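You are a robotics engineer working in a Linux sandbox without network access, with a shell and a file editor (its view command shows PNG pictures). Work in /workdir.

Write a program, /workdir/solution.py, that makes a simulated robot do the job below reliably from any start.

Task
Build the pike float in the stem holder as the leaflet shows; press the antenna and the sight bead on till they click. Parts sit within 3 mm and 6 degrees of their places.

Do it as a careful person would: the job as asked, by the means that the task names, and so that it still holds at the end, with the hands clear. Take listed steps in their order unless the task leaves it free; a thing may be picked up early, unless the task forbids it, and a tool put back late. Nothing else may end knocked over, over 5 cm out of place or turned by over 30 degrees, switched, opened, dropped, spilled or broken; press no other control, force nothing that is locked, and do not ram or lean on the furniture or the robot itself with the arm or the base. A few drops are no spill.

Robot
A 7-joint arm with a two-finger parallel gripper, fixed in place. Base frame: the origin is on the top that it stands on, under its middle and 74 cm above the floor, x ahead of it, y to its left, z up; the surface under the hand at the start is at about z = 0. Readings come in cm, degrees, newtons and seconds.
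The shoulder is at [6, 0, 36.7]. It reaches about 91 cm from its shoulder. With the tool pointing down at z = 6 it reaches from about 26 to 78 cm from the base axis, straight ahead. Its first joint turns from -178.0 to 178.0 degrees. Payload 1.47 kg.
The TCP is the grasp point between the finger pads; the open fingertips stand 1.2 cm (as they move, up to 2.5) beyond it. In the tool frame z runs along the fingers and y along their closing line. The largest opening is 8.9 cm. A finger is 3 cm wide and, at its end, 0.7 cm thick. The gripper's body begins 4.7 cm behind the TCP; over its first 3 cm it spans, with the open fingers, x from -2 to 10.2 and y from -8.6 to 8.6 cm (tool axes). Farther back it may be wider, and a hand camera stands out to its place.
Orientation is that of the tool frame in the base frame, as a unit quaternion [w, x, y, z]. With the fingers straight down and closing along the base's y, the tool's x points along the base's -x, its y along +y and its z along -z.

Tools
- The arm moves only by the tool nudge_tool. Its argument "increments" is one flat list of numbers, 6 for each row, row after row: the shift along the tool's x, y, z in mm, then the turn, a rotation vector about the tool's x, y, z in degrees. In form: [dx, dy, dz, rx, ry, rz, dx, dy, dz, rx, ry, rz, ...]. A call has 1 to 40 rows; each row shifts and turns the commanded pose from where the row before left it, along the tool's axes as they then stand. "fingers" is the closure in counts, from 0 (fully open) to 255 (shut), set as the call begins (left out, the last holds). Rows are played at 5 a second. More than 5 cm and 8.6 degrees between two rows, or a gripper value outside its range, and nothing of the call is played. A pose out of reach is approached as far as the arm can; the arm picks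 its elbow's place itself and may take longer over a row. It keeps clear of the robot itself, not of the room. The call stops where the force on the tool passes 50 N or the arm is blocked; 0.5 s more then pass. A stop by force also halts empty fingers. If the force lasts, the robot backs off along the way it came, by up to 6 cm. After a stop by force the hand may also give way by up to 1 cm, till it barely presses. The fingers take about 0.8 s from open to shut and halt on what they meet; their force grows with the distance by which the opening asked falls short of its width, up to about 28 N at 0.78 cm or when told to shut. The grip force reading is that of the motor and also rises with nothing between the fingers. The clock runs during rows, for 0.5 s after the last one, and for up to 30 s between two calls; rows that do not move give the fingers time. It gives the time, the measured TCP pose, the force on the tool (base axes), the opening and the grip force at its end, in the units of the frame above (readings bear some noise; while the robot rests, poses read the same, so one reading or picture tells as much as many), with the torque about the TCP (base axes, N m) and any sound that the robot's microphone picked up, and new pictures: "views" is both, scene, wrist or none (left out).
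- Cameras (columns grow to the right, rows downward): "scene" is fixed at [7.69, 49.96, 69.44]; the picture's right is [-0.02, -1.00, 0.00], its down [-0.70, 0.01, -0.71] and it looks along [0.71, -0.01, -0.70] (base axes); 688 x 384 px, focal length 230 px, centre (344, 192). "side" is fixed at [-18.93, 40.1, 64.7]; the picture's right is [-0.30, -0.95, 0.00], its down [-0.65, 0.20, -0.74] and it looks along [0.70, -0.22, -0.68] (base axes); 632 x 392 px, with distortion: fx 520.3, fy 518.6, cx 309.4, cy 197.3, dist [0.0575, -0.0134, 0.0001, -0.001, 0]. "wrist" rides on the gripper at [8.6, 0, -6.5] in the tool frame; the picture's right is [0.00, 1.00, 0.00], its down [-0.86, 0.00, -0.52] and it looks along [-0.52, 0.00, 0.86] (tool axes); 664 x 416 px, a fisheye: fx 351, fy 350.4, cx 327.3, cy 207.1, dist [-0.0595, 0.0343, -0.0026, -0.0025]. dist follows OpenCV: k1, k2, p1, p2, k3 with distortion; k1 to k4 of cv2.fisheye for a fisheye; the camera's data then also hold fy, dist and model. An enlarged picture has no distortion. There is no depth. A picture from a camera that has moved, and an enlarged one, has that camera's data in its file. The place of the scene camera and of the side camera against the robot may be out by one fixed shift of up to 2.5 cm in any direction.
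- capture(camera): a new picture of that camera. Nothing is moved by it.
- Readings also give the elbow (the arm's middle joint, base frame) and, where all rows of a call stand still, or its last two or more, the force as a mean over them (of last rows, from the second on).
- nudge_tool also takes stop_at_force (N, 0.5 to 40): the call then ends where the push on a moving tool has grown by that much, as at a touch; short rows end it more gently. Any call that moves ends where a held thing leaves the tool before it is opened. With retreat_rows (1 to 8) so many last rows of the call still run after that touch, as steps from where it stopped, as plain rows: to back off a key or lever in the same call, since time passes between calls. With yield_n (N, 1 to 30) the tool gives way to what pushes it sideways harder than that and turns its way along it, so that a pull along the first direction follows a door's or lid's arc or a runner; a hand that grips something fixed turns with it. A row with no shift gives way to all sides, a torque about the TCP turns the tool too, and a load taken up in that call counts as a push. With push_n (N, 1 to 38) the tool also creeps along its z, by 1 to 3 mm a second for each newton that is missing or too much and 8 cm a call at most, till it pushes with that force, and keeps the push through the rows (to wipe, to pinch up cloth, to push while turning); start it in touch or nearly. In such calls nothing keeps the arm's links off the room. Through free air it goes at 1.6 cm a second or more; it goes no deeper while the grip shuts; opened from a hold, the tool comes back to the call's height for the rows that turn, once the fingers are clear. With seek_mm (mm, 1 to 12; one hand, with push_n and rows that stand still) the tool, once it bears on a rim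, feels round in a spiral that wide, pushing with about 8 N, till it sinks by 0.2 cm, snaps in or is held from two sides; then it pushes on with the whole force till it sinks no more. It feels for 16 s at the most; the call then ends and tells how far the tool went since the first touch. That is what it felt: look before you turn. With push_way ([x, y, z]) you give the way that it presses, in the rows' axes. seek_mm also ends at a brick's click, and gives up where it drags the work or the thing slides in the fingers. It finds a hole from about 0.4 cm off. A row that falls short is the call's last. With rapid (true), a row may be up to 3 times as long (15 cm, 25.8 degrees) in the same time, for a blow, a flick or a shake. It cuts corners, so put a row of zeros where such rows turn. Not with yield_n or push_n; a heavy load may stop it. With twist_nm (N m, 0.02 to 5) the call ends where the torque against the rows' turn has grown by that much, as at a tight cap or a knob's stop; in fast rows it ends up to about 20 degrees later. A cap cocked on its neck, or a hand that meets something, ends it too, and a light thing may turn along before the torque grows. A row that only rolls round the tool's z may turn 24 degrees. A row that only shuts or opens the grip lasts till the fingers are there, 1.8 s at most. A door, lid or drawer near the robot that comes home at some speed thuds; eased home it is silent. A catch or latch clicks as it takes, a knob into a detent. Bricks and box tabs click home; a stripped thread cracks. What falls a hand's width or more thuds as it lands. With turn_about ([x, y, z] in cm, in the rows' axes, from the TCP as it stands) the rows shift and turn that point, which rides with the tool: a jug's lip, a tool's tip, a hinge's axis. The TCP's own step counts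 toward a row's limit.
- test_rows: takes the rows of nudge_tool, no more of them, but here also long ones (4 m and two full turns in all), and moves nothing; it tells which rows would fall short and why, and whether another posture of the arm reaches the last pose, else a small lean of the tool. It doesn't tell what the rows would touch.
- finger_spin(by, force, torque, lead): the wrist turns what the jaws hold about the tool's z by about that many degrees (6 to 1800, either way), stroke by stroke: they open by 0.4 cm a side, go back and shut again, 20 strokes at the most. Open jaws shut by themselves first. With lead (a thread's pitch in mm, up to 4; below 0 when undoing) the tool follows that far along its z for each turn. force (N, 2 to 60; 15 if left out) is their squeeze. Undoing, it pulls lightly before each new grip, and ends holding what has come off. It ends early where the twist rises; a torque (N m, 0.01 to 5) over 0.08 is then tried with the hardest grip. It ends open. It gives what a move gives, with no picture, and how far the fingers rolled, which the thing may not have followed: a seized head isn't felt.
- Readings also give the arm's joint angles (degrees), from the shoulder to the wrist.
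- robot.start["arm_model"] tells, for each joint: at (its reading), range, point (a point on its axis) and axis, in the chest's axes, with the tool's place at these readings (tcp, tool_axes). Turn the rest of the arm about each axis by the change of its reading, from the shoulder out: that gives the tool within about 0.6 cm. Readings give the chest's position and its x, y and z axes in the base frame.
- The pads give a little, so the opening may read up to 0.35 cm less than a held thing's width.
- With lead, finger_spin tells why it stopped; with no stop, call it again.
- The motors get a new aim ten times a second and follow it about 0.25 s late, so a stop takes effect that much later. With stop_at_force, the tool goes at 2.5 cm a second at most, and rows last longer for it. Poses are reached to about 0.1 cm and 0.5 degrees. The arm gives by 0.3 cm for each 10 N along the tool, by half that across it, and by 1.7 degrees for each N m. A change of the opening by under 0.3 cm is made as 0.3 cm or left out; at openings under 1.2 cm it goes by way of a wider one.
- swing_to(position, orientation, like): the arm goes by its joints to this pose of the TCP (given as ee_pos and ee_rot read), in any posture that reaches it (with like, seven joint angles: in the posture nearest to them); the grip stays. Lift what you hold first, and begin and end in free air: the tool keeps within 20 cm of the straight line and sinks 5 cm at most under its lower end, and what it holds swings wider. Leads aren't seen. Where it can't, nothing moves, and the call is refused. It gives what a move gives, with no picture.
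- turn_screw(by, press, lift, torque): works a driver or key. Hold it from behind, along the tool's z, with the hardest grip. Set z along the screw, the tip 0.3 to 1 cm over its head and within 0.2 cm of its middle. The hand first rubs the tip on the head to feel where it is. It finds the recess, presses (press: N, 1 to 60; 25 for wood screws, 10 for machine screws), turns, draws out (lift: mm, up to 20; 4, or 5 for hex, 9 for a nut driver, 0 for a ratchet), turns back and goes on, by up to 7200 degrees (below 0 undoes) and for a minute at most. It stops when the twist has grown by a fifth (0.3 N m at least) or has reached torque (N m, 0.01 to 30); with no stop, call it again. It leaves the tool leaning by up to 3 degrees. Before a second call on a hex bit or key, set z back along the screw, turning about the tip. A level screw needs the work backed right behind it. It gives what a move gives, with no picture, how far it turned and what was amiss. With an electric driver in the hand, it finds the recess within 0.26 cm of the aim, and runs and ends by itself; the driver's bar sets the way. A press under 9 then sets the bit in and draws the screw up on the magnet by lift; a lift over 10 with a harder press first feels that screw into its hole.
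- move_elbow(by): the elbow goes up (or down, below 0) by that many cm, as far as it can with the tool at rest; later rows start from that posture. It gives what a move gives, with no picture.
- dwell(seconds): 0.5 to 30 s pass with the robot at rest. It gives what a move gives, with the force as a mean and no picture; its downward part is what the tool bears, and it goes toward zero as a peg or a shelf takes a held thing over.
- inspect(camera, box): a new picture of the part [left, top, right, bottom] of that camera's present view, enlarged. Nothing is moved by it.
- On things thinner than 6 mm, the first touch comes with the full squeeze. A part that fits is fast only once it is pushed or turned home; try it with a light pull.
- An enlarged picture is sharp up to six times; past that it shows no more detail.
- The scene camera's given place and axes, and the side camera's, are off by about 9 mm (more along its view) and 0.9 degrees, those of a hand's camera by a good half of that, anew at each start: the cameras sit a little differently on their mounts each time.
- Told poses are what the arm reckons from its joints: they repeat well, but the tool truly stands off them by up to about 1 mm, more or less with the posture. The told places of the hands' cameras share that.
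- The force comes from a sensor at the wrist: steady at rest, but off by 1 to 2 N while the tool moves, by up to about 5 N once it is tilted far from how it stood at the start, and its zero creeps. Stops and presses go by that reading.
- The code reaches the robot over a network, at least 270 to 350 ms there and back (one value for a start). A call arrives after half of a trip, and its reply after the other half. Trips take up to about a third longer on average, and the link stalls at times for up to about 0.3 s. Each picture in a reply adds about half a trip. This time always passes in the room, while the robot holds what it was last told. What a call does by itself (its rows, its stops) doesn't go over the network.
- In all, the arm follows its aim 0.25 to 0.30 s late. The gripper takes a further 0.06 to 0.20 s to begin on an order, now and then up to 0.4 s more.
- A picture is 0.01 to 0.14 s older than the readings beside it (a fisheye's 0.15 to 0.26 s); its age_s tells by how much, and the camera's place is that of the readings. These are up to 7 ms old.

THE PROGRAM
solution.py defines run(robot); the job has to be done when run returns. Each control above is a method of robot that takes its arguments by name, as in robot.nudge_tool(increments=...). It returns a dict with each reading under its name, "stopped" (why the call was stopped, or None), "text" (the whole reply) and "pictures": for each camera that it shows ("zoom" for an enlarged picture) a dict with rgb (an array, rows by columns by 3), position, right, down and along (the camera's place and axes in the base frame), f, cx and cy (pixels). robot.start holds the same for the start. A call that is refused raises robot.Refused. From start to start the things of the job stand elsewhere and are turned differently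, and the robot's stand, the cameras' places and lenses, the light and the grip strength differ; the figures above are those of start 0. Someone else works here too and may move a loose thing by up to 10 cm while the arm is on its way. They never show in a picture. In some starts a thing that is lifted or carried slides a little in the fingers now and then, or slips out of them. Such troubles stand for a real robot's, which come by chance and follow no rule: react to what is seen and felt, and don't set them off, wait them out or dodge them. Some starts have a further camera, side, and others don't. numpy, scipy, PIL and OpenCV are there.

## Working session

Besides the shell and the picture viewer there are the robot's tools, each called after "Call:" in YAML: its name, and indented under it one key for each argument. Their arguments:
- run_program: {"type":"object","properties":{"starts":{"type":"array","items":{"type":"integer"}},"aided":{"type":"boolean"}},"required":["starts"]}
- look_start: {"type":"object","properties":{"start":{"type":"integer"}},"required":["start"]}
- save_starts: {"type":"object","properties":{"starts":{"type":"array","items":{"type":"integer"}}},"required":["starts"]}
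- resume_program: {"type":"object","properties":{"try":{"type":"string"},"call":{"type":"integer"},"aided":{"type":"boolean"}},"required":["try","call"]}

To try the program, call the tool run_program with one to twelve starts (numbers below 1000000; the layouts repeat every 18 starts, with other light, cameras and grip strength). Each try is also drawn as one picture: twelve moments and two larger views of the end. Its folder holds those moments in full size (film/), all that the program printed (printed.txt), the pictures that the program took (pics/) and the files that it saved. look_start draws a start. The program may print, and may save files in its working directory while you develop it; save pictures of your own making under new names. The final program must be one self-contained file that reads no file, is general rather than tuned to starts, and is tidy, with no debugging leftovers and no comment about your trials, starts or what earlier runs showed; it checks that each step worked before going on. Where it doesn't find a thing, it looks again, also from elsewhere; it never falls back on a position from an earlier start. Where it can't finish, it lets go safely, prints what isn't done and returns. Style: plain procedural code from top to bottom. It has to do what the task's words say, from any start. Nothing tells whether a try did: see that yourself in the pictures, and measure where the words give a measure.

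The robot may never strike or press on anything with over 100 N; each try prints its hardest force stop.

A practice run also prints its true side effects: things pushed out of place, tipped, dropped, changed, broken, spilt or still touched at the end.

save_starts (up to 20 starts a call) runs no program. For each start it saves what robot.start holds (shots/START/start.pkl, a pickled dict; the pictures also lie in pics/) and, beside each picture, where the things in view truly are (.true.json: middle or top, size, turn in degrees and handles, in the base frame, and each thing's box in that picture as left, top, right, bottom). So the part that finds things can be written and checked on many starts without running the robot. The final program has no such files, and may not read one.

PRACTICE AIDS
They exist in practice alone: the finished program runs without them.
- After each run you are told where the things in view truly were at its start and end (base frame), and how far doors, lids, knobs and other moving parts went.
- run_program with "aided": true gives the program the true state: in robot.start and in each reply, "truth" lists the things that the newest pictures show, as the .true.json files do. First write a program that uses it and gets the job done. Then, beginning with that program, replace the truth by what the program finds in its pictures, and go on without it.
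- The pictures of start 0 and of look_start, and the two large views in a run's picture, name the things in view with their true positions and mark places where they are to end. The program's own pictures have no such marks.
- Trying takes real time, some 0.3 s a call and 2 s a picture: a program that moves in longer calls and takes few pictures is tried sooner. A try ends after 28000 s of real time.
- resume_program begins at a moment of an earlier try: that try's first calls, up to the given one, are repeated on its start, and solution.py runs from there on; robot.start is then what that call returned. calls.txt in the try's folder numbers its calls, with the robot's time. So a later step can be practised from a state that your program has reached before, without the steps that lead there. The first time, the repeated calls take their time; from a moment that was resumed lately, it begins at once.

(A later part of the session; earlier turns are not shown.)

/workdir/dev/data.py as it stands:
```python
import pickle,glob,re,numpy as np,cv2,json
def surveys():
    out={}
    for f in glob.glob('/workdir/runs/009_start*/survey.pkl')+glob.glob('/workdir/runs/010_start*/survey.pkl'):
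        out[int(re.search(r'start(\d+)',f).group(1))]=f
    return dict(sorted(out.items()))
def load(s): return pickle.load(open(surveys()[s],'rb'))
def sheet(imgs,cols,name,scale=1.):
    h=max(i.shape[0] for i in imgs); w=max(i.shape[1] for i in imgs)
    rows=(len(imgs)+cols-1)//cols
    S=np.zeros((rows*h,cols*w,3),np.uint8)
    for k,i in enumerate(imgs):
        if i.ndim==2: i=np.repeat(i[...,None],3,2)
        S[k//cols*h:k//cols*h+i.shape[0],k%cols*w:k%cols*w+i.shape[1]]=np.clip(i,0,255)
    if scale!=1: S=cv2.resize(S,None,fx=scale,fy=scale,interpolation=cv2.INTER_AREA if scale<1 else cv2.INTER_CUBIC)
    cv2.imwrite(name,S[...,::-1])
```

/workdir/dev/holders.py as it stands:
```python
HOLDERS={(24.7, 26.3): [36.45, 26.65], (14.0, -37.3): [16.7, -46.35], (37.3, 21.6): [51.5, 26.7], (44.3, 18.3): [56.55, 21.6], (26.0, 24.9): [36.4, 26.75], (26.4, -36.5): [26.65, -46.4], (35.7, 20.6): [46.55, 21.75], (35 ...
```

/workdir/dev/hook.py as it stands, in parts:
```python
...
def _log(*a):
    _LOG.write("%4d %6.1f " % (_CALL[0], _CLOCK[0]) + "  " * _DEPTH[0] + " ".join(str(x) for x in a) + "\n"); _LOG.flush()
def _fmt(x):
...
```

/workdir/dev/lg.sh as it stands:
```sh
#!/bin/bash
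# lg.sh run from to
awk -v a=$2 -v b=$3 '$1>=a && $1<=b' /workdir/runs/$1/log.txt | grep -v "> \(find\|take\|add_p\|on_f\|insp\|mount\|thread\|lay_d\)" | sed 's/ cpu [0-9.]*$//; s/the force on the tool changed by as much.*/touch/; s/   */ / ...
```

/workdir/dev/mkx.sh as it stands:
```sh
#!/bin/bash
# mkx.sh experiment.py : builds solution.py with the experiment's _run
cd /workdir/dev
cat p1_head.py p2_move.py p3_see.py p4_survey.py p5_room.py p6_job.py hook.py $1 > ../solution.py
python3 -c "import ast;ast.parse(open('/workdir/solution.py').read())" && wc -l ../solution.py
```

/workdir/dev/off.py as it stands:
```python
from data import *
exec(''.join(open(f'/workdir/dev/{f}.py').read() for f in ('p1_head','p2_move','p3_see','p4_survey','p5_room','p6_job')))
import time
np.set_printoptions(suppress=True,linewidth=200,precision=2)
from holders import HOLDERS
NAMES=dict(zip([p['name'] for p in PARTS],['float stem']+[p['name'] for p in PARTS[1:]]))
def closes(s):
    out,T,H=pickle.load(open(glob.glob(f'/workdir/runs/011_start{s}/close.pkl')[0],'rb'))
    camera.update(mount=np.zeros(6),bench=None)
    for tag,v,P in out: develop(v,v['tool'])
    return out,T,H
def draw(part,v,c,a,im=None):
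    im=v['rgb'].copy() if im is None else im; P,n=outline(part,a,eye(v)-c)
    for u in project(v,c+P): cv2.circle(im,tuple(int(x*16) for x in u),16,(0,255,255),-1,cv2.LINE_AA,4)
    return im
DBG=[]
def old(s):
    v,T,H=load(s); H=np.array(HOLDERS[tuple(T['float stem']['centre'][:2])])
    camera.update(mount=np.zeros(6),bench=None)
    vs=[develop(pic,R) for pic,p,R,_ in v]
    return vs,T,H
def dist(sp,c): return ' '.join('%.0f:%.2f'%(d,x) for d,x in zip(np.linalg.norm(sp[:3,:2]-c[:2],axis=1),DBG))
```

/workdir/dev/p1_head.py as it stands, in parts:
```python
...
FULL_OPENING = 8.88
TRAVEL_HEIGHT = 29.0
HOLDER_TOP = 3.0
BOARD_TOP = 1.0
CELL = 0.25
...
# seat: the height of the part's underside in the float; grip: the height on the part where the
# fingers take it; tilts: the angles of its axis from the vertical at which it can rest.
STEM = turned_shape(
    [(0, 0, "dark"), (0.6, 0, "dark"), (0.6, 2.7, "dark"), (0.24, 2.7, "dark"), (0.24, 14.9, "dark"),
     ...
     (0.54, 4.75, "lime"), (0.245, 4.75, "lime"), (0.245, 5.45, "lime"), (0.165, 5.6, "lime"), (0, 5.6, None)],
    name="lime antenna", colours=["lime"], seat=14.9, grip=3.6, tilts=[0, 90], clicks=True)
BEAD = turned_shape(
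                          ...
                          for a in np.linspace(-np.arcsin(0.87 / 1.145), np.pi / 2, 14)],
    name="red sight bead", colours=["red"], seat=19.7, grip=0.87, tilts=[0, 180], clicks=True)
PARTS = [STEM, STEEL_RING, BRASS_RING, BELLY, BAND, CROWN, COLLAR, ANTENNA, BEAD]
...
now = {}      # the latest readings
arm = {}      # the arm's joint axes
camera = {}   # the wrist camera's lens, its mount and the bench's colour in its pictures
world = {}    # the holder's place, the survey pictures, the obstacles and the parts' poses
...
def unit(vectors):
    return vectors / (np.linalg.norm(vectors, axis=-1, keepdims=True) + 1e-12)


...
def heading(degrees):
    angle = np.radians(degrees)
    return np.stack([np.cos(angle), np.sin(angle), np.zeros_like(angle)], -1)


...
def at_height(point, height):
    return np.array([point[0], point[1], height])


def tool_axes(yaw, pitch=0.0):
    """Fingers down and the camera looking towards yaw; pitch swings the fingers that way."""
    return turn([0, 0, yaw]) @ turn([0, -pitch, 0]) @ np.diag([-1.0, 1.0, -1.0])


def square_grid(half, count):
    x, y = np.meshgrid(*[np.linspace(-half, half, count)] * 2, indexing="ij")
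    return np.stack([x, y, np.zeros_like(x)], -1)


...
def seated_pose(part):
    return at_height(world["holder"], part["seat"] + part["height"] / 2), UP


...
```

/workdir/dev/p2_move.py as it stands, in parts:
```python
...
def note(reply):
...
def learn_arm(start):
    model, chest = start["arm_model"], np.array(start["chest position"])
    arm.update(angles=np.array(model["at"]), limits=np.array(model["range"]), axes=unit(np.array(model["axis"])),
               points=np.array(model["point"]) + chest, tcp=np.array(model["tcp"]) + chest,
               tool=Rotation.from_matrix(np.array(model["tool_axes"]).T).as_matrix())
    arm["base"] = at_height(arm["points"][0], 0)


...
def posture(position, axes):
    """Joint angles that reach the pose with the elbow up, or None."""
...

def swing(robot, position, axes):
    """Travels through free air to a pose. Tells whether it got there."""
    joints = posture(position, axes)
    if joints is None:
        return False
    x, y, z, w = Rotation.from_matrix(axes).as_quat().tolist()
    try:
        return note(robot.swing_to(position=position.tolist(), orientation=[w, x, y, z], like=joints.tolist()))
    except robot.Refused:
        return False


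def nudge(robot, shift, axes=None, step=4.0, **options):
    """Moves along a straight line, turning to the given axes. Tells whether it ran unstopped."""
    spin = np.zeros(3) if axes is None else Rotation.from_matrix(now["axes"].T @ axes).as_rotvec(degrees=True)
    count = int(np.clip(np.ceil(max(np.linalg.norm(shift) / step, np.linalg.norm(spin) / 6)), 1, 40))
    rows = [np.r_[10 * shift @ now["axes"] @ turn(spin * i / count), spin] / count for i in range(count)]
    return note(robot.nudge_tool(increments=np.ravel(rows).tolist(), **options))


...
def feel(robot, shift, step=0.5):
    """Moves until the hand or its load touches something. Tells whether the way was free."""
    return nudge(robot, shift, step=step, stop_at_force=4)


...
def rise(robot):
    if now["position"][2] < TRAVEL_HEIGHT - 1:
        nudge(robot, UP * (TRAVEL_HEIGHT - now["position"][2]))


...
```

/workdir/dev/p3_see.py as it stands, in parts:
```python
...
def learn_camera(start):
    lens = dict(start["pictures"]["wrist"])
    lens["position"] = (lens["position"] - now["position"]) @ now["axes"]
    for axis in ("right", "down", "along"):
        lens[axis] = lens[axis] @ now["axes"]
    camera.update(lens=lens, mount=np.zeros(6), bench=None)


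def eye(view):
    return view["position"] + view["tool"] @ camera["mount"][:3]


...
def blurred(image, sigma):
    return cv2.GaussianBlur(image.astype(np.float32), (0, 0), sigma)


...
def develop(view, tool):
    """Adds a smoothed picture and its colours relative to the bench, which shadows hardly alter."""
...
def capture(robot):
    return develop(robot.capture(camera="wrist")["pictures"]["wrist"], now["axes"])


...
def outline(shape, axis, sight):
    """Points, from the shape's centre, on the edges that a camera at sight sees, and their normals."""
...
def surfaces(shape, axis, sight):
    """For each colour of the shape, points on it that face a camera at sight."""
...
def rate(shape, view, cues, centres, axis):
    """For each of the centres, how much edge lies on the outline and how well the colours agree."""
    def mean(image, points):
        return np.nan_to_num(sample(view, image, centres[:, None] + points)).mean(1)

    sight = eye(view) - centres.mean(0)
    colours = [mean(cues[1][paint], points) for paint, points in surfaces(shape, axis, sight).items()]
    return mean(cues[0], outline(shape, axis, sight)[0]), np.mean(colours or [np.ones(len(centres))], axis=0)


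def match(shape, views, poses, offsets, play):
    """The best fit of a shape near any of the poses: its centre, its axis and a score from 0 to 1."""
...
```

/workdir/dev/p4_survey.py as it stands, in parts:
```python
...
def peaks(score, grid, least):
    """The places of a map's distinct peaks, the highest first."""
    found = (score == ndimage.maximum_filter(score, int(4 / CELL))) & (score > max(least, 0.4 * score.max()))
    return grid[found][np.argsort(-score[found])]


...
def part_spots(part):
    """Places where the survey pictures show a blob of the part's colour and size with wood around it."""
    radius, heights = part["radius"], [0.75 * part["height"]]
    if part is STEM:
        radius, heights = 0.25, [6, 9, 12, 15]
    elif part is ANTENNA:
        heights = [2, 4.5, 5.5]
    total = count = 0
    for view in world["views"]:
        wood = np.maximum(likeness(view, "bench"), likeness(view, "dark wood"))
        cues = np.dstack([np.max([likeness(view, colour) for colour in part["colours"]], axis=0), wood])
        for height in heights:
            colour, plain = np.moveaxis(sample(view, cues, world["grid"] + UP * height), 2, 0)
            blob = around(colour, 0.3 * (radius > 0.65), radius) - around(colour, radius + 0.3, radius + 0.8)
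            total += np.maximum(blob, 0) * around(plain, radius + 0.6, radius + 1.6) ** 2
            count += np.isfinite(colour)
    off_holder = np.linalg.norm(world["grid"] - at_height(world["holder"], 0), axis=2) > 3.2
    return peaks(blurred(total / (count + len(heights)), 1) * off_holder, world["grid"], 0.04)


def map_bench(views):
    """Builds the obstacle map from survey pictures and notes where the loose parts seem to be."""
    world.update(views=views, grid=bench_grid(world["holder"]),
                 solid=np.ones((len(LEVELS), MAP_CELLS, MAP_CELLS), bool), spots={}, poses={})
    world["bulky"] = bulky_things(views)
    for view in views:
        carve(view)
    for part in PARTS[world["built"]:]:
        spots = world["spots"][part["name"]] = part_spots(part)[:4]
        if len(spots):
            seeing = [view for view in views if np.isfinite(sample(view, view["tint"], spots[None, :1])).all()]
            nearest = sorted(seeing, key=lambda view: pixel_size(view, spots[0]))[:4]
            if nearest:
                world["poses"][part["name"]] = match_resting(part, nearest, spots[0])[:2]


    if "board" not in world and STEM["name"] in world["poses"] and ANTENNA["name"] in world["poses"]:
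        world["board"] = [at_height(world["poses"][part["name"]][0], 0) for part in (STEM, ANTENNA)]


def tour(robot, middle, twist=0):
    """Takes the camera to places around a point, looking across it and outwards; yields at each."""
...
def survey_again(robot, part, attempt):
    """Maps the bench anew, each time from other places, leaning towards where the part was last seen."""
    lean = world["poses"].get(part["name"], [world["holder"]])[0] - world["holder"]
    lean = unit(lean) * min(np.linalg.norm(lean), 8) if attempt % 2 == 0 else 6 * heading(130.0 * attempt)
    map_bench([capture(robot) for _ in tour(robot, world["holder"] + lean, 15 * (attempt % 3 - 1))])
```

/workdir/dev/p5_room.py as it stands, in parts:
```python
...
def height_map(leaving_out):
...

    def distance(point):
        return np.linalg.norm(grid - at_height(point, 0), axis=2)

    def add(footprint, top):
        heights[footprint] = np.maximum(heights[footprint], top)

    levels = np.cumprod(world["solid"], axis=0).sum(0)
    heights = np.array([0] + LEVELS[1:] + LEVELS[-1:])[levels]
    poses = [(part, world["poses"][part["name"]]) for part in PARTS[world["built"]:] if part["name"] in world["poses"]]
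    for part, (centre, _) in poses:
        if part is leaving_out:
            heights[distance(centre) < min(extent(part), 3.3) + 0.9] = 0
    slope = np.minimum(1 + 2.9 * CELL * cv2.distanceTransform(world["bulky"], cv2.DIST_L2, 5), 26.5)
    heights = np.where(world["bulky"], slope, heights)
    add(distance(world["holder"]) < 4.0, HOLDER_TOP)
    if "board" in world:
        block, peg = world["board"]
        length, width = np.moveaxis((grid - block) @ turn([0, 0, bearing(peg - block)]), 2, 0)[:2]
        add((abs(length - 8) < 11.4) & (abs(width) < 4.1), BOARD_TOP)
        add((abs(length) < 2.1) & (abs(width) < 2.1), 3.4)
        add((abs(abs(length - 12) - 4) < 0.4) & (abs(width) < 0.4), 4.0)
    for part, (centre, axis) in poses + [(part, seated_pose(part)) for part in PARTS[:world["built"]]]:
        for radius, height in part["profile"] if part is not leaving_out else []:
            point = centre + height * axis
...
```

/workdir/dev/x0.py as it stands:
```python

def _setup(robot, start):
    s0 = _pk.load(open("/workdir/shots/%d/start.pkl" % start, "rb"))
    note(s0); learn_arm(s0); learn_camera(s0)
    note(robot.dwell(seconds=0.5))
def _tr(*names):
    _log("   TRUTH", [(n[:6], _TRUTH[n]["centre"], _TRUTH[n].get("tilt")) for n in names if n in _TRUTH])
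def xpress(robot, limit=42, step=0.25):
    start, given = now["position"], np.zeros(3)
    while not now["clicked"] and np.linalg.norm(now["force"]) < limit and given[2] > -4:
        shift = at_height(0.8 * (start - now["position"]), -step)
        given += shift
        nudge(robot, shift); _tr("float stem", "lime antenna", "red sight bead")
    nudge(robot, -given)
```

```bash
cd /workdir/dev; grep -n "REFUSED" ../runs/013_start*/log.txt | cut -c1-400; ./lg.sh 013_start4 175 204 190 | grep -v "< match"; grep -n "lay_down\|plan_mount\|< mount\|plan_grasp" ../runs/013_start12/log.txt | sed -n 7,22p | cut -c1-230
```

```text
../runs/013_start1/log.txt:461: 368  748.4     REFUSED swing_to it found no way there; nothing moved
../runs/013_start1/log.txt:493: 395  801.3     REFUSED swing_to it found no way there; nothing moved
../runs/013_start1/log.txt:525: 422  852.1     REFUSED swing_to it found no way there; nothing moved
../runs/013_start1/log.txt:557: 449  903.7     REFUSED swing_to it found no way there; nothing moved
../runs/013_start1/log.txt:589: 476  958.6     REFUSED swing_to it found no way there; nothing moved
../runs/013_start4/log.txt:235: 188  407.5     REFUSED swing_to it found no way there; nothing moved
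 176 377.9 < find ([16.77 45.03 2.43], [ 0. -0. -1.]) TRUE [16.8, 45.0, 2.4] tilt 180
 176 377.9 < plan_grasp balsa belly (16.71, [16.75 45.17 2.82], R(yaw -260 pitch 12.0), 6.00, ([0.22 0. 0.35], [ 0.21 -0. 0.98]), False) TRUE [16.8, 45.0, 2.4] tilt 180
 177 382.0 - nudge [17.82, 33.9, 28.95] F [0.2, 0.8, -0.2] op 6.0 
 178 383.4 - swing [17.05, 43.72, 29.01] F [-0.8, 0.8, -0.6] op 6.0 
 179 392.1 - nudge [16.97, 43.9, 9.5] F [-0.8, 0.5, -0.5] op 6.0 
 181 396.1 - nudge [16.74, 44.94, 3.8] F [-0.8, 0.8, -0.3] op 6.0 
 182 397.2 - nudge [16.75, 44.93, 3.83] F [-0.8, 0.9, -0.4] op 6.0 
 183 399.5 - nudge [16.76, 45.18, 2.82] F [-0.7, 0.7, -0.3] op 6.0 
 184 401.6 - nudge [16.75, 45.14, 2.81] F [-0.7, 0.6, 0.0] op 4.35 
 186 404.9 - nudge [16.83, 45.08, 6.82] F [-0.8, 0.6, -0.5] op 4.4 
 186 404.9 < take ([0.22 0. 0.34], [ 0.21 -0. 0.98]) TRUE [16.9, 44.9, 6.4] tilt 180
 187 407.5 - nudge [16.86, 45.04, 28.99] F [-0.6, 0.6, -0.6] op 4.35 
 188 407.5 REFUSED swing_to it found no way there; nothing moved
 189 409.4 - nudge [16.86, 45.09, 29.0] F [-0.6, 0.7, -0.6] op 5.6 ['heard: thud, thud']
 190 411.5 - nudge [16.96, 44.48, 31.97] F [-0.8, 0.6, 0.0] op 5.6 
 191 413.1 - nudge [16.91, 44.49, 31.96] F [-0.8, 0.6, -0.5] op 8.88 
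 191 413.1 < lay_down None TRUE [-7.6, 43.8, 1.8] tilt 73
 192 419.6 - swing [49.43, 17.83, 29.01] F [0.1, 0.6, -0.2] op 8.88 
 195 423.1 - swing [59.03, 20.44, 28.98] F [0.3, 0.6, -0.2] op 8.88 
 197 423.1 < find None TRUE [-7.6, 43.8, 1.8] tilt 73
 197 423.1 > survey_again balsa belly 2
 198 429.6 - swing [24.59, 23.17, 30.96] F [0.2, 0.7, -0.2] op 8.88 
 200 432.9 - swing [32.7, 42.78, 31.02] F [0.0, 0.5, 0.1] op 8.88 
 202 436.4 - swing [36.66, 41.21, 31.03] F [0.2, 0.8, -0.2] op 8.88 
 204 440.1 - swing [28.52, 21.61, 30.98] F [0.2, 0.7, -0.2] op 8.88 
163: 126  269.2   < plan_grasp large brass ring (0.01, [ 62.07 -27.93   2.72], R(yaw -210 pitch -0.0), 3.50, ([0.   0.   2.32], [ 0.  0. -1.]), False) TRUE [62.1, -27.9, 0.5] tilt 0 cpu 0.5
181: 140  302.7     < plan_mount large brass ring R(yaw -197 pitch -0.1) TRUE [62.1, -27.9, 4.4] tilt 0 cpu 0.5
206: 160  347.0   < mount  True TRUE [51.8, -14.1, 4.7] tilt 0 cpu 1.2
219: 172  359.4   < plan_grasp balsa belly (48.46, [ 42.33 -14.4    3.59], R(yaw 1 pitch 12.0), 6.00, ([-1.57  0.    2.07], [ 0.87 -0.   -0.49]), True) TRUE [44.3, -14.4, 1.8] tilt 73 cpu 0.3
225: 178  367.0   < plan_grasp red sight bead (45.88, [ 43.23 -17.82   2.71], R(yaw 90 pitch -0.0), 3.68, ([ 0.   -0.    1.79], [ 0. -0. -1.]), True) TRUE [43.2, -17.9, 1.0] tilt 0 cpu 0.4
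237: 187  393.0   > lay_down  red sight bead ([-0.02 -0.    1.79], [ 0. -0. -1.])
246: 195  420.1   < lay_down  None TRUE [39.7, -38.0, 1.0] tilt 0 cpu 0.5
275: 217  466.2   < plan_grasp balsa belly (4.21, [ 42.37 -14.66   3.45], R(yaw 32 pitch 24.0), 6.00, ([-1.37  0.    2.36], [ 0.76 -0.   -0.65]), False) TRUE [44.3, -13.5, 1.8] tilt 73 cpu 0.4
288: 226  496.1     < plan_mount balsa belly R(yaw -197 pitch -49.5) TRUE [44.3, -13.5, 5.8] tilt 73 cpu 0.4
290: 227  499.3   < mount  False TRUE [44.4, -13.5, 27.3] tilt 73 cpu 0.4
291: 227  499.3   > lay_down  balsa belly ([-1.53 -0.    2.46], [ 0.76 -0.   -0.65])
299: 234  526.0   < lay_down  None TRUE [51.7, -38.1, 2.4] tilt 0 cpu 0.5
305: 240  534.5   < plan_grasp balsa belly (0.00, [ 51.65 -38.04   5.44], R(yaw -220 pitch -0.0), 6.00, ([-0.   -0.    2.99], [ 0.  0. -1.]), False) TRUE [51.7, -38.1, 2.4] tilt 0 cpu 0.4
319: 250  562.8     < plan_mount balsa belly R(yaw -197 pitch -0.0) TRUE [51.7, -38.0, 6.4] tilt 0 cpu 0.4
343: 269  605.8   < mount  True TRUE [51.8, -14.0, 7.5] tilt 0 cpu 1.2
356: 281  623.5   < plan_grasp black band (0.01, [ 65.63 -36.46   2.56], R(yaw -210 pitch -0.0), 6.00, ([0.   0.   2.11], [ 0.  0. -1.]), False) TRUE [65.7, -36.5, 0.5] tilt 0 cpu 0.4
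```

```bash
cd /workdir/dev; ./lg.sh 013_start1 362 369 220 | grep -v "< match"; grep -n "" ../runs/013_start4/calls.txt | sed -n 186,190p; python3 - <<'EOF'
import pickle
s=pickle.load(open('/workdir/shots/4/start.pkl','rb'))
print(s['arm_model']['range']); print(s['text'][:1500])
EOF
./lg.sh 013_start12 226 234 200
```

```text
 364 743.7 - swing [17.36, -25.21, 28.96] F [0.3, -0.3, -1.1] op 8.87 
 366 743.7 < find ([ 7.36 -25.45 0.57], [ 0. -0. 1.]) TRUE [7.4, -25.6, 0.5] tilt 0
 366 743.7 < plan_grasp white collar (0.01, [ 7.36 -25.45 2.72], R(yaw 90 pitch -0.0), 2.80, ([0. 0. 2.15], [ 0. -0. -1.]), False) TRUE [7.4, -25.6, 0.5] tilt 0
 367 748.4 - nudge [17.34, -25.25, 28.97] F [0.3, -0.3, -1.2] op 2.75 
 368 748.4 REFUSED swing_to it found no way there; nothing moved
 369 750.1 - nudge [17.34, -25.25, 28.96] F [0.2, -0.2, -1.4] op 3.97 
186:186 404.9 s nudge_tool
187:187 407.5 s nudge_tool
188:188 409.4 s nudge_tool
189:189 411.5 s nudge_tool
190:190 413.1 s nudge_tool
[[-175.0, 175.0], [-116.0, 118.0], [-175.0, 175.0], [-3.0, 181.0], [-175.0, 175.0], [-95.0, 178.0], [-175.0, 175.0]]
clock: 0.0
ee_pos: [35.6, 28.34, 26.96]
ee_rot: [0.0, 0.0, 1.0, 0.0]
ft_force: [0.0, 0.0, 0.0]
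moment: [0.0, 0.0, 0.0]
opening: 8.88
finger_force: 0.0
joint angles: [38.1, -7.2, 5.6, 134.9, 0.9, 52.3, -136.9]
elbow: [6.89, 1.31, 66.41]
chest position: [-0.01, 0.01, 36.69]
chest axes: [[1.0, -0.0004, 0.0], [0.0004, 1.0, 0.0], [0.0, 0.0, 1.0]]
 226 496.1 - nudge [42.45, -14.61, 7.49] F [-0.5, -0.2, -0.2] op 4.52 
 226 496.1 < take ([-1.53 -0. 2.46], [ 0.76 -0. -0.65]) TRUE [44.3, -13.5, 5.8] tilt 73
 226 496.1 < plan_mount balsa belly R(yaw -197 pitch -49.5) TRUE [44.3, -13.5, 5.8] tilt 73
 227 499.3 - nudge [42.58, -14.58, 28.87] F [-0.6, 0.0, -0.2] op 4.52 
 227 499.3 < mount False TRUE [44.4, -13.5, 27.3] tilt 73
 228 502.9 - swing [52.62, -37.54, 28.94] F [-0.3, 0.1, 0.2] op 4.52 
 229 513.2 - nudge [52.47, -37.57, 6.29] F [-0.5, 0.1, 0.2] op 4.48 
 230 517.1 - nudge [52.55, -37.56, 4.89] F [-1.4, 1.0, 3.2] op 4.48 
 231 518.5 - nudge [52.56, -37.53, 4.76] F [-0.5, 0.1, 0.5] op 5.64 
 232 520.8 - nudge [54.54, -36.38, 6.77] F [-0.3, -0.3, 0.5] op 5.64 
 233 523.6 - nudge [54.46, -36.37, 28.95] F [-0.6, 0.2, 0.4] op 5.64 
 234 526.0 - nudge [54.46, -36.37, 28.96] F [-0.4, 0.4, 0.3] op 8.83 
 234 526.0 < lay_down None TRUE [51.7, -38.1, 2.4] tilt 0
```

```bash
cd /workdir/dev; cat > x1.py <<'EOF'
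def _run(robot):
    note(robot.start); learn_arm(robot.start); learn_camera(robot.start)
    rise(robot)
    H = np.array([16.7, -46.35, 0])
    def tryit(src, dst):
        ok0 = swing(robot, *src)
        j = posture(*dst)
        j0 = posture(*src)
        ok = swing(robot, *dst)
        _log("TEST", _fmt(src), "->", _fmt(dst), "src", ok0, "ok", ok, "j0", j0 if j0 is None else j0.round(0), "j", j if j is None else j.round(0))
        return ok
    A = np.array([17.34, -25.25, 29.0]); B = np.array([7.36, -25.45, 29.0])
    for y0 in (180, 0):
        for y in (90, 45, 135, 0, 180):
            tryit((A, tool_axes(y0)), (B, tool_axes(y)))
    tryit((np.array([7.36, -40, 29.0]), tool_axes(90)), (B, tool_axes(90)))
    nudge(robot, B - now["position"], tool_axes(90)); _log("nudged", _fmt(now["axes"]))
    for r in (40, 52, 64):
        for turned in (90, 135, 180, 225, 270):
            for pitch in (-60,):
                P = at_height(arm["base"] + r * heading(-77.0), 29)
                tryit((np.array([17.0, -45, 29.0]), tool_axes(30, 12)), (P, tool_axes(-77 + turned, pitch)))
EOF
cat x0.py x1.py > xx.py; ./mkx.sh xx.py
```

```text
1147 ../solution.py
```

Call:
run_program:
  starts: [1]
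  aided: true

```text
start 1: the program ran to its end; ended at 137 s after 52 calls; force stops 0; side effects: none; picture: runs/018_start1/film.png
truly, at the start (base frame, cm): float stem middle [14.0, -37.3, 8.6], turned -90.0 degrees; small steel ring middle [9.9, -62.4, 0.5], turned 29.0 degrees; large brass ring middle [27.2, -64.1, 0.5], turned -70.0 degrees; balsa belly middle [4.7, -28.6, 2.4], turned -129.0 degrees; black band middle [-0.7, -41.7, 0.5], turned 50.0 degrees; orange crown middle [23.6, -50.1, 1.5], turned -84.0 degrees; white collar middle [2.9, -29.8, 0.5], turned 77.0 degrees; lime antenna middle [30.0, -37.4, 3.8], turned -90.0 degrees; red sight bead middle [21.0, -61.4, 1.0], turned 62.0 degrees; sinker mould leaflet middle [48.1, -4.0, 13.3], turned -90.0 degrees; pike float leaflet middle [47.5, -51.6, 13.3], turned -88.0 degrees; thumb nut middle [20.7, -24.8, 0.8], turned -90.0 degrees; thumb nut middle [20.7, -18.5, 0.8], turned -90.0 degrees; peg board middle [22.3, -37.3, 1.7], turned -90.0 degrees; mould top middle [28.7, -4.0, 0.8], turned -90.0 degrees; steel spacer middle [13.2, -24.5, 0.5], turned -90.0 degrees
truly, at the end (base frame, cm): float stem middle [14.0, -37.3, 8.6], turned -90.0 degrees; small steel ring middle [9.9, -62.4, 0.5], turned 29.0 degrees; large brass ring middle [27.2, -64.1, 0.5], turned -70.0 degrees; balsa belly middle [4.7, -28.6, 2.4], turned -129.0 degrees; black band middle [-0.7, -41.7, 0.5], turned 50.0 degrees; orange crown middle [23.6, -50.1, 1.5], turned -84.0 degrees; white collar middle [2.9, -29.8, 0.5], turned 77.0 degrees; lime antenna middle [30.0, -37.4, 3.8], turned -90.0 degrees; red sight bead middle [21.0, -61.4, 1.0], turned 62.0 degrees; pike float leaflet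 middle [47.5, -51.6, 13.3], turned -88.0 degrees; peg board middle [22.3, -37.3, 1.7], turned -90.0 degrees
built None calls 52 clock 136.5 cpu 1
```

```bash
cd /workdir/dev; grep "TEST\|nudged\|STOP\|nudge " ../runs/018_start1/log.txt | sed 's/   */ /g' | cut -c1-260
```

```text
 2 5.0 TEST ([ 17.34 -25.25 29. ], R(yaw -180 pitch -0.0)) -> ([ 7.36 -25.45 29. ], R(yaw 90 pitch -0.0)) src True ok False j0 [-66. -38. 0. 156. -0. 62. -66.] j [-87. -43. 0. 159. -0. 64. 3.]
 4 6.5 TEST ([ 17.34 -25.25 29. ], R(yaw -180 pitch -0.0)) -> ([ 7.36 -25.45 29. ], R(yaw 45 pitch -0.0)) src True ok False j0 [-66. -38. 0. 156. -0. 62. -66.] j [-87. -43. 0. 159. -0. 64. 48.]
 6 9.8 TEST ([ 17.34 -25.25 29. ], R(yaw -180 pitch -0.0)) -> ([ 7.36 -25.45 29. ], R(yaw -225 pitch -0.0)) src True ok True j0 [-66. -38. 0. 156. -0. 62. -66.] j [-87. -43. 0. 159. -0. 64. -42.]
 8 9.8 TEST ([ 17.34 -25.25 29. ], R(yaw -180 pitch -0.0)) -> ([ 7.36 -25.45 29. ], R(yaw 0 pitch -0.0)) src False ok False j0 [-66. -38. 0. 156. -0. 62. -66.] j [-87. -43. 0. 159. -0. 64. 93.]
 10 12.1 TEST ([ 17.34 -25.25 29. ], R(yaw -180 pitch -0.0)) -> ([ 7.36 -25.45 29. ], R(yaw -180 pitch -0.0)) src True ok False j0 [-66. -38. 0. 156. -0. 62. -66.] j [-87. -43. 0. 159. -0. 64. -87.]
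 12 16.9 TEST ([ 17.34 -25.25 29. ], R(yaw 0 pitch -0.0)) -> ([ 7.36 -25.45 29. ], R(yaw 90 pitch -0.0)) src True ok False j0 [-66. -38. 0. 156. -0. 62. 114.] j [-87. -43. 0. 159. -0. 64. 3.]
 14 18.3 TEST ([ 17.34 -25.25 29. ], R(yaw 0 pitch -0.0)) -> ([ 7.36 -25.45 29. ], R(yaw 45 pitch -0.0)) src True ok False j0 [-66. -38. 0. 156. -0. 62. 114.] j [-87. -43. 0. 159. -0. 64. 48.]
 16 23.8 TEST ([ 17.34 -25.25 29. ], R(yaw 0 pitch -0.0)) -> ([ 7.36 -25.45 29. ], R(yaw -225 pitch -0.0)) src True ok True j0 [-66. -38. 0. 156. -0. 62. 114.] j [-87. -43. 0. 159. -0. 64. -42.]
 18 28.0 TEST ([ 17.34 -25.25 29. ], R(yaw 0 pitch -0.0)) -> ([ 7.36 -25.45 29. ], R(yaw 0 pitch -0.0)) src True ok False j0 [-66. -38. 0. 156. -0. 62. 114.] j [-87. -43. 0. 159. -0. 64. 93.]
 20 29.4 TEST ([ 17.34 -25.25 29. ], R(yaw 0 pitch -0.0)) -> ([ 7.36 -25.45 29. ], R(yaw -180 pitch -0.0)) src True ok False j0 [-66. -38. 0. 156. -0. 62. 114.] j [-87. -43. 0. 159. -0. 64. -87.]
 22 32.9 TEST ([ 7.36 -40. 29. ], R(yaw 90 pitch -0.0)) -> ([ 7.36 -25.45 29. ], R(yaw 90 pitch -0.0)) src True ok False j0 [-88. -11. 0. 135. -0. 56. 2.] j [-87. -43. 0. 159. -0. 64. 3.]
 23 35.4 - nudge [7.42, -25.43, 28.97] F [0.0, -0.1, 0.1] op 8.87 
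 23 35.4 nudged R(yaw 90 pitch -0.2)
 25 40.2 TEST ([ 17. -45. 29.], R(yaw 30 pitch 12.0)) -> ([ 15. -38.96 29. ], R(yaw 13 pitch -60.0)) src True ok True j0 [-81. 4. 0. 118. 13. 63. 62.] j [-49. 9. 0. 125. -50. 86. 141.]
 27 45.7 TEST ([ 17. -45. 29.], R(yaw 30 pitch 12.0)) -> ([ 15. -38.96 29. ], R(yaw 58 pitch -60.0)) src True ok True j0 [-81. 4. 0. 118. 13. 63. 62.] j [-55. -18. 0. 157. -84. 53. 131.]
 28 48.6 TEST ([ 17. -45. 29.], R(yaw 30 pitch 12.0)) -> ([ 15. -38.96 29. ], R(yaw -257 pitch -60.0)) src True ok False j0 [-81. 4. 0. 118. 13. 63. 62.] j None
 30 54.7 TEST ([ 17. -45. 29.], R(yaw 30 pitch 12.0)) -> ([ 15. -38.96 29. ], R(yaw -212 pitch -60.0)) src True ok True j0 [-81. 4. 0. 118. 13. 63. 62.] j [ -99. -18. 0. 157. 84. 53. -131.]
 32 64.4 TEST ([ 17. -45. 29.], R(yaw 30 pitch 12.0)) -> ([ 15. -38.96 29. ], R(yaw -167 pitch -60.0)) src True ok True j0 [-81. 4. 0. 118. 13. 63. 62.] j [-105. 9. 0. 125. 50. 86. -141.]
 34 71.9 TEST ([ 17. -45. 29.], R(yaw 30 pitch 12.0)) -> ([ 17.7 -50.66 29. ], R(yaw 13 pitch -60.0)) src True ok True j0 [-81. 4. 0. 118. 13. 63. 62.] j [-55. 27. 0. 100. -53. 88. 132.]
 36 77.3 TEST ([ 17. -45. 29.], R(yaw 30 pitch 12.0)) -> ([ 17.7 -50.66 29. ], R(yaw 58 pitch -60.0)) src True ok True j0 [-81. 4. 0. 118. 13. 63. 62.] j [-62. 3. 0. 135. -89. 49. 129.]
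 38 83.6 TEST ([ 17. -45. 29.], R(yaw 30 pitch 12.0)) -> ([ 17.7 -50.66 29. ], R(yaw -257 pitch -60.0)) src True ok True j0 [-81. 4. 0. 118. 13. 63. 62.] j [-77. 8. 0. 155. -0. -42. -0.]
 40 91.6 TEST ([ 17. -45. 29.], R(yaw 30 pitch 12.0)) -> ([ 17.7 -50.66 29. ], R(yaw -212 pitch -60.0)) src True ok True j0 [-81. 4. 0. 118. 13. 63. 62.] j [ -92. 3. 0. 135. 89. 49. -129.]
 42 101.2 TEST ([ 17. -45. 29.], R(yaw 30 pitch 12.0)) -> ([ 17.7 -50.66 29. ], R(yaw -167 pitch -60.0)) src True ok True j0 [-81. 4. 0. 118. 13. 63. 62.] j [ -99. 27. 0. 100. 53. 88. -132.]
 44 108.5 TEST ([ 17. -45. 29.], R(yaw 30 pitch 12.0)) -> ([ 20.4 -62.35 29. ], R(yaw 13 pitch -60.0)) src True ok True j0 [-81. 4. 0. 118. 13. 63. 62.] j [-58. 51. 0. 62. -55. 93. 119.]
 46 113.8 TEST ([ 17. -45. 29.], R(yaw 30 pitch 12.0)) -> ([ 20.4 -62.35 29. ], R(yaw 58 pitch -60.0)) src True ok True j0 [-81. 4. 0. 118. 13. 63. 62.] j [-66. 22. 0. 110. -86. 46. 121.]
 48 119.7 TEST ([ 17. -45. 29.], R(yaw 30 pitch 12.0)) -> ([ 20.4 -62.35 29. ], R(yaw -257 pitch -60.0)) src True ok True j0 [-81. 4. 0. 118. 13. 63. 62.] j [-77. 23. 0. 130. -0. -33. -0.]
 50 127.3 TEST ([ 17. -45. 29.], R(yaw 30 pitch 12.0)) -> ([ 20.4 -62.35 29. ], R(yaw -212 pitch -60.0)) src True ok True j0 [-81. 4. 0. 118. 13. 63. 62.] j [ -88. 22. 0. 110. 86. 46. -121.]
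 52 136.5 TEST ([ 17. -45. 29.], R(yaw 30 pitch 12.0)) -> ([ 20.4 -62.35 29. ], R(yaw -167 pitch -60.0)) src True ok True j0 [-81. 4. 0. 118. 13. 63. 62.] j [ -96. 51. 0. 62. 55. 93. -119.]
```

```bash
cd /workdir/dev; cat > stats.py <<'EOF'
import re,sys,glob,collections,numpy as np
S=collections.defaultdict(list)
for d in sum([glob.glob('/workdir/runs/%s*'%a) for a in sys.argv[1:]],[]):
    stack=[];n=0
    for l in open(d+'/log.txt'):
        m=re.match(r'\s*(\d+)\s+[\d.]+\s+([<>]) (\w+)',l)
        if not m: continue
        if m[2]=='>': stack.append(m[3]); n=0; continue
        if stack and stack[-1]==m[3]: stack.pop(); continue
        if m[3]=='match' and stack:
            k=re.search(r'match (.*?) \(\[(.*?)\], \[(.*?)\], ([\d.]+)\)( TRUE (\[.*?\]))?',l)
            if not k or not k[6]: 
                if k and stack[-1]=='mount': S['mount',k[1],True].append(float(k[4]))
                continue
            if stack[-1] not in('find','take','on_float','inspect_held'): continue
            n+=1
            e=np.linalg.norm(np.array(k[2].split(),float)-np.array(eval(k[6])))
            S[stack[-1]+(str(n) if stack[-1] in('take','inspect_held') else ''),k[1],bool(e<0.6)].append(float(k[4]))
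for k in sorted(S): print(k,' '.join('%d'%(100*x) for x in sorted(S[k])))
EOF
python3 stats.py 012 013
```

```text
('find', 'balsa belly', False) 0 0 0 0 0 0 1 1 2 4 5 7
('find', 'balsa belly', True) 56 56 56 56 63 65 68 70 71 80 91 93 97 98 98 99
('find', 'black band', False) 2 2 5 8
('find', 'black band', True) 90 90 97 98 99
('find', 'large brass ring', True) 95 97 97 97 97 98 99
('find', 'lime antenna', True) 89 93 95 95
('find', 'orange crown', True) 89 95 96 97 98
('find', 'red sight bead', True) 78 86 94
('find', 'small steel ring', False) 49 53 54 54 55 55 56 56 56 57 60 61 65
('find', 'small steel ring', True) 87 89 89 90 92 93 97
('find', 'stem', False) 4
('find', 'stem', True) 62 66 67 69 70 70 75
('find', 'white collar', False) 36 37 39 40 43 45 47 56 98
('find', 'white collar', True) 78 89 90 92 93 93 95 97 99 100 100
('inspect_held1', 'balsa belly', True) 56 56 66 75 77
('inspect_held1', 'black band', True) 81 85 88 91 95
('inspect_held1', 'large brass ring', True) 54 89 92 94 94 95 96
('inspect_held1', 'lime antenna', True) 59 59 60 61
('inspect_held1', 'orange crown', True) 62 62 64 69 84
('inspect_held1', 'red sight bead', True) 80 80
('inspect_held1', 'small steel ring', True) 68 76 76 77 78 86 86
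('inspect_held1', 'stem', True) 56 56 56 64 69 71 78
('inspect_held1', 'white collar', True) 30 33 41 41 78
('inspect_held2', 'balsa belly', True) 56 56 66 75 80
('inspect_held2', 'black band', True) 83 86 88 95 97
('inspect_held2', 'large brass ring', True) 55 87 93 94 95 96 99
('inspect_held2', 'lime antenna', False) 67
('inspect_held2', 'lime antenna', True) 57 61 70
('inspect_held2', 'orange crown', False) 52
('inspect_held2', 'orange crown', True) 64 65 70 85
('inspect_held2', 'red sight bead', True) 77 79
('inspect_held2', 'small steel ring', True) 67 76 77 77 80 85 85
('inspect_held2', 'stem', False) 53 64
('inspect_held2', 'stem', True) 66 69 71 71 79
('inspect_held2', 'white collar', False) 28
('inspect_held2', 'white collar', True) 30 41 41 79
('mount', 'shape', True) 50 53 56 63 63 65 68 68 69 70 72 74 83 84 85 85 86 87 91 92 92 92 93 93 94 94 95 96 96 98 98 98 99 99 99 99 99 99 100 100 100 100 100 100 100
('on_float', 'balsa belly', True) 78 89 92 94 94
('on_float', 'black band', True) 86 88 90 91 93
('on_float', 'large brass ring', True) 79 80 80 81 82 83 84
('on_float', 'lime antenna', True) 92 92 93 94
('on_float', 'orange crown', True) 80 84 85 85 86
('on_float', 'red sight bead', True) 84 97
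('on_float', 'small steel ring', True) 83 86 86 86 87 88 88
('on_float', 'stem', True) 52 55 61 62 63 65 73
('on_float', 'white collar', True) 42 46 60 61 62
('take1', 'balsa belly', True) 26 27 28 28 31 33 33 35 71 83 85 87 95 99 100
('take1', 'black band', True) 89 94 95 96 99
('take1', 'large brass ring', True) 93 96 97 97 99 99 100
('take1', 'lime antenna', True) 86 93 93 95
('take1', 'orange crown', True) 85 94 94 95 100
('take1', 'red sight bead', True) 72 88 88
('take1', 'small steel ring', True) 93 94 94 94 99 99 100
('take1', 'stem', True) 57 63 67 71 72 74 81
('take1', 'white collar', False) 2 100
('take1', 'white collar', True) 81 92 97 99 99 100
('take2', 'balsa belly', True) 28 47 50 55 64 72
('take2', 'black band', True) 79 84 90 95
('take2', 'large brass ring', True) 55 89 91 92 94 95
('take2', 'lime antenna', True) 53 56 70
('take2', 'orange crown', True) 60 64 80 93
('take2', 'red sight bead', True) 72 77
('take2', 'small steel ring', True) 48 94 94 94 94 95
('take2', 'stem', True) 50 59 61 62 67 73
('take2', 'white collar', False) 0
('take2', 'white collar', True) 52 52 61 62 62
```

```bash
cd /workdir/dev; python3 - <<'EOF'
import re
s=open('p3_see.py').read()
old='''    sight = eye(view) - centres.mean(0)
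    colours = [mean(cues[1][paint], points) for paint, points in surfaces(shape, axis, sight).items()]
    return mean(cues[0], outline(shape, axis, sight)[0]), np.mean(colours or [np.ones(len(centres))], axis=0)
'''
new='''    sight = eye(view) - centres.mean(0)
    painted = surfaces(shape, axis, sight)
    colours = [mean(cues[1][paint], points) for paint, points in painted.items()] or [np.ones(len(centres))]
    shares = [np.sqrt(len(points)) for points in painted.values()] or [1]
    return mean(cues[0], outline(shape, axis, sight)[0]), np.average(colours, 0, shares)
'''
assert old in s
open('p3_see.py','w').write(s.replace(old,new))
EOF
cat > rv.py <<'EOF'
exec(open('/workdir/dev/off.py').read())
def runviews(d):
    V,cam,H=pickle.load(open(d+'/views.pkl','rb'))
    camera.update(cam); world['holder']=H
    return V
def dv(e):
    call,meta,png,tool,pos,T=e
    return develop(dict(meta,rgb=cv2.imdecode(png,1)),tool)
def logcalls(d,pat): return [(int(l.split()[0]),l) for l in open(d+'/log.txt') if pat in l]
EOF
cat > t20.py <<'EOF'
exec(open('/workdir/dev/rv.py').read())
import collections
R=collections.defaultdict(list)
for d in sorted(glob.glob('/workdir/runs/01[23]_start*')):
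    V=runviews(d)
    for call,l in logcalls(d,'> on_float'):
        part=next(p for p in PARTS if ('on_float  '+p['name']) in l); i=[p['name'] for p in PARTS].index(part['name'])
        vs=[dv(e) for e in V if call<e[0]<=call+7 and e[1].get('model')!='fisheye'][:2]
        for tag,p in (('pos',part),('neg',PARTS[i+1] if i<8 else None)):
            if p is None: continue
            c,a=seated_pose(p)
            c2,a2,sc=match(p,vs,[(c,a)],square_grid(0.8,9),[1,1,1,2])
            R[p['name'],tag].append('%d%s'%(100*sc,'' if abs(c2[2]-c[2])<0.35 else 'z'))
for k in sorted(R): print(k,*R[k])
EOF
python3 t20.py
```

```text
('balsa belly', 'neg') 1 3 2 0 1 2 3
('balsa belly', 'pos') 68 89 84 91 92
('black band', 'neg') 1z 2z 1z 4z 2z
('black band', 'pos') 88 86 91 89 93
('large brass ring', 'neg') 0 0 0z 0z 0 0 0
('large brass ring', 'pos') 83 82 82 79 79 79 80
('lime antenna', 'neg') 0 0 0 0 8
('lime antenna', 'pos') 92 92 92 93
('orange crown', 'neg') 0 0 0 0 0
('orange crown', 'pos') 85 83 85 79 85
('red sight bead', 'neg') 4 0 0 0
('red sight bead', 'pos') 83 97
('small steel ring', 'neg') 50z 45z 43z 29z 44z 45z 29
('small steel ring', 'pos') 85 86 87 81 85 85 86
('stem', 'pos') 65 61 51 62 55 63 72
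('white collar', 'neg') 4 5 2 1 4
('white collar', 'pos') 53 42 60 48 64
```

```bash
cd /workdir/dev; mkdir -p bak1; cp p*.py hook.py bak1/; python3 - <<'EOF'
def sub(f, old, new):
    s=open(f).read(); assert s.count(old)==1, (f, old, s.count(old)); open(f,'w').write(s.replace(old,new))
def cut(f, a, b, new):
    s=open(f).read(); i=s.index(a); j=s.index(b,i) if b else len(s); open(f,'w').write(s[:i]+new+s[j:])

sub('p1_head.py','TRAVEL_HEIGHT = 29.0\n','TRAVEL_HEIGHT = 29.0\nWORK_RADIUS = 42.0  # the hand stays this near to the holder, clear of the room\'s furniture\n')
sub('p1_head.py','tilts=[0, 90], clicks=True)','tilts=[0, 90], press=(4.75, 0.8))')
sub('p1_head.py','tilts=[0, 180], clicks=True)','tilts=[0, 180], press=(2.0, 0.0))')
sub('p1_head.py','''# fingers take it; tilts: the angles of its axis from the vertical at which it can rest.
''','''# fingers take it; tilts: the angles of its axis from the vertical at which it can rest;
# press: the height on the part where the fingertips press it home, and their opening.
''')
sub('p1_head.py','''def tool_axes(''','''def level_distance(points, point):
    return np.linalg.norm((points - point)[..., :2], axis=-1)


def tool_axes(''')

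cut('p2_move.py','def swing(','def nudge(','''def roomy(position, axes):
    """The nearest place, outwards from the base, where the elbow is not folded tight, and its posture."""
    for distance in range(0, 25, 3):
        place = position + distance * unit(at_height(position - arm["base"], 0))
        joints = posture(place, axes)
        if joints is not None and joints[3] < 152:
            return place, joints
    return position, None


def swing(robot, position, axes):
    """Travels through free air to a pose, backing off if it is stopped. Tells whether it got there."""
    start, _ = roomy(now["position"], now["axes"])
    end, joints = roomy(position, axes)
    if joints is None or level_distance(start, now["position"]) > 1 and not nudge(robot, start - now["position"]):
        return False
    x, y, z, w = Rotation.from_matrix(axes).as_quat().tolist()
    try:
        arrived = note(robot.swing_to(position=end.tolist(), orientation=[w, x, y, z], like=joints.tolist()))
    except robot.Refused:
        return False
    if not arrived:
        feel(robot, 3 * unit(start - now["position"]))
    return arrived and (level_distance(end, position) < 1 or nudge(robot, position - now["position"]))


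''')

sub('p4_survey.py','''    off_holder = np.linalg.norm(world["grid"] - at_height(world["holder"], 0), axis=2) > 3.2
    return peaks(blurred(total / (count + len(heights)), 1) * off_holder, world["grid"], 0.04)
''','''    distance = level_distance(world["grid"], world["holder"])
    score = blurred(total / (count + len(heights)), 1) * (distance > 3.2) * (distance < WORK_RADIUS - 3)
    return peaks(score, world["grid"], 0.04)
''')
sub('p4_survey.py','''[:2]


    if "board"''','''[:2]
    if "board"''')
sub('p4_survey.py','''    map_bench([capture(robot) for _ in tour(robot, world["holder"] + lean, 15 * (attempt % 3 - 1))])
''','''    views = [capture(robot) for _ in tour(robot, world["holder"] + lean, 15 * (attempt % 3 - 1))]
    if views:
        map_bench(views)
''')
sub('p5_room.py','''    def distance(point):
        return np.linalg.norm(grid - at_height(point, 0), axis=2)
''','''    def distance(point):
        return level_distance(grid, point)
''')
sub('p5_room.py','''    add(distance(world["holder"]) < 4.0, HOLDER_TOP)
''','''    add(distance(world["holder"]) > WORK_RADIUS + 2, np.inf)
    add(distance(world["holder"]) < 4.0, HOLDER_TOP)
''')
EOF
grep -n "clicks" p*.py
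```

```text
p6_job.py:282:            if pose and part.get("clicks") and not now["clicked"]:
```

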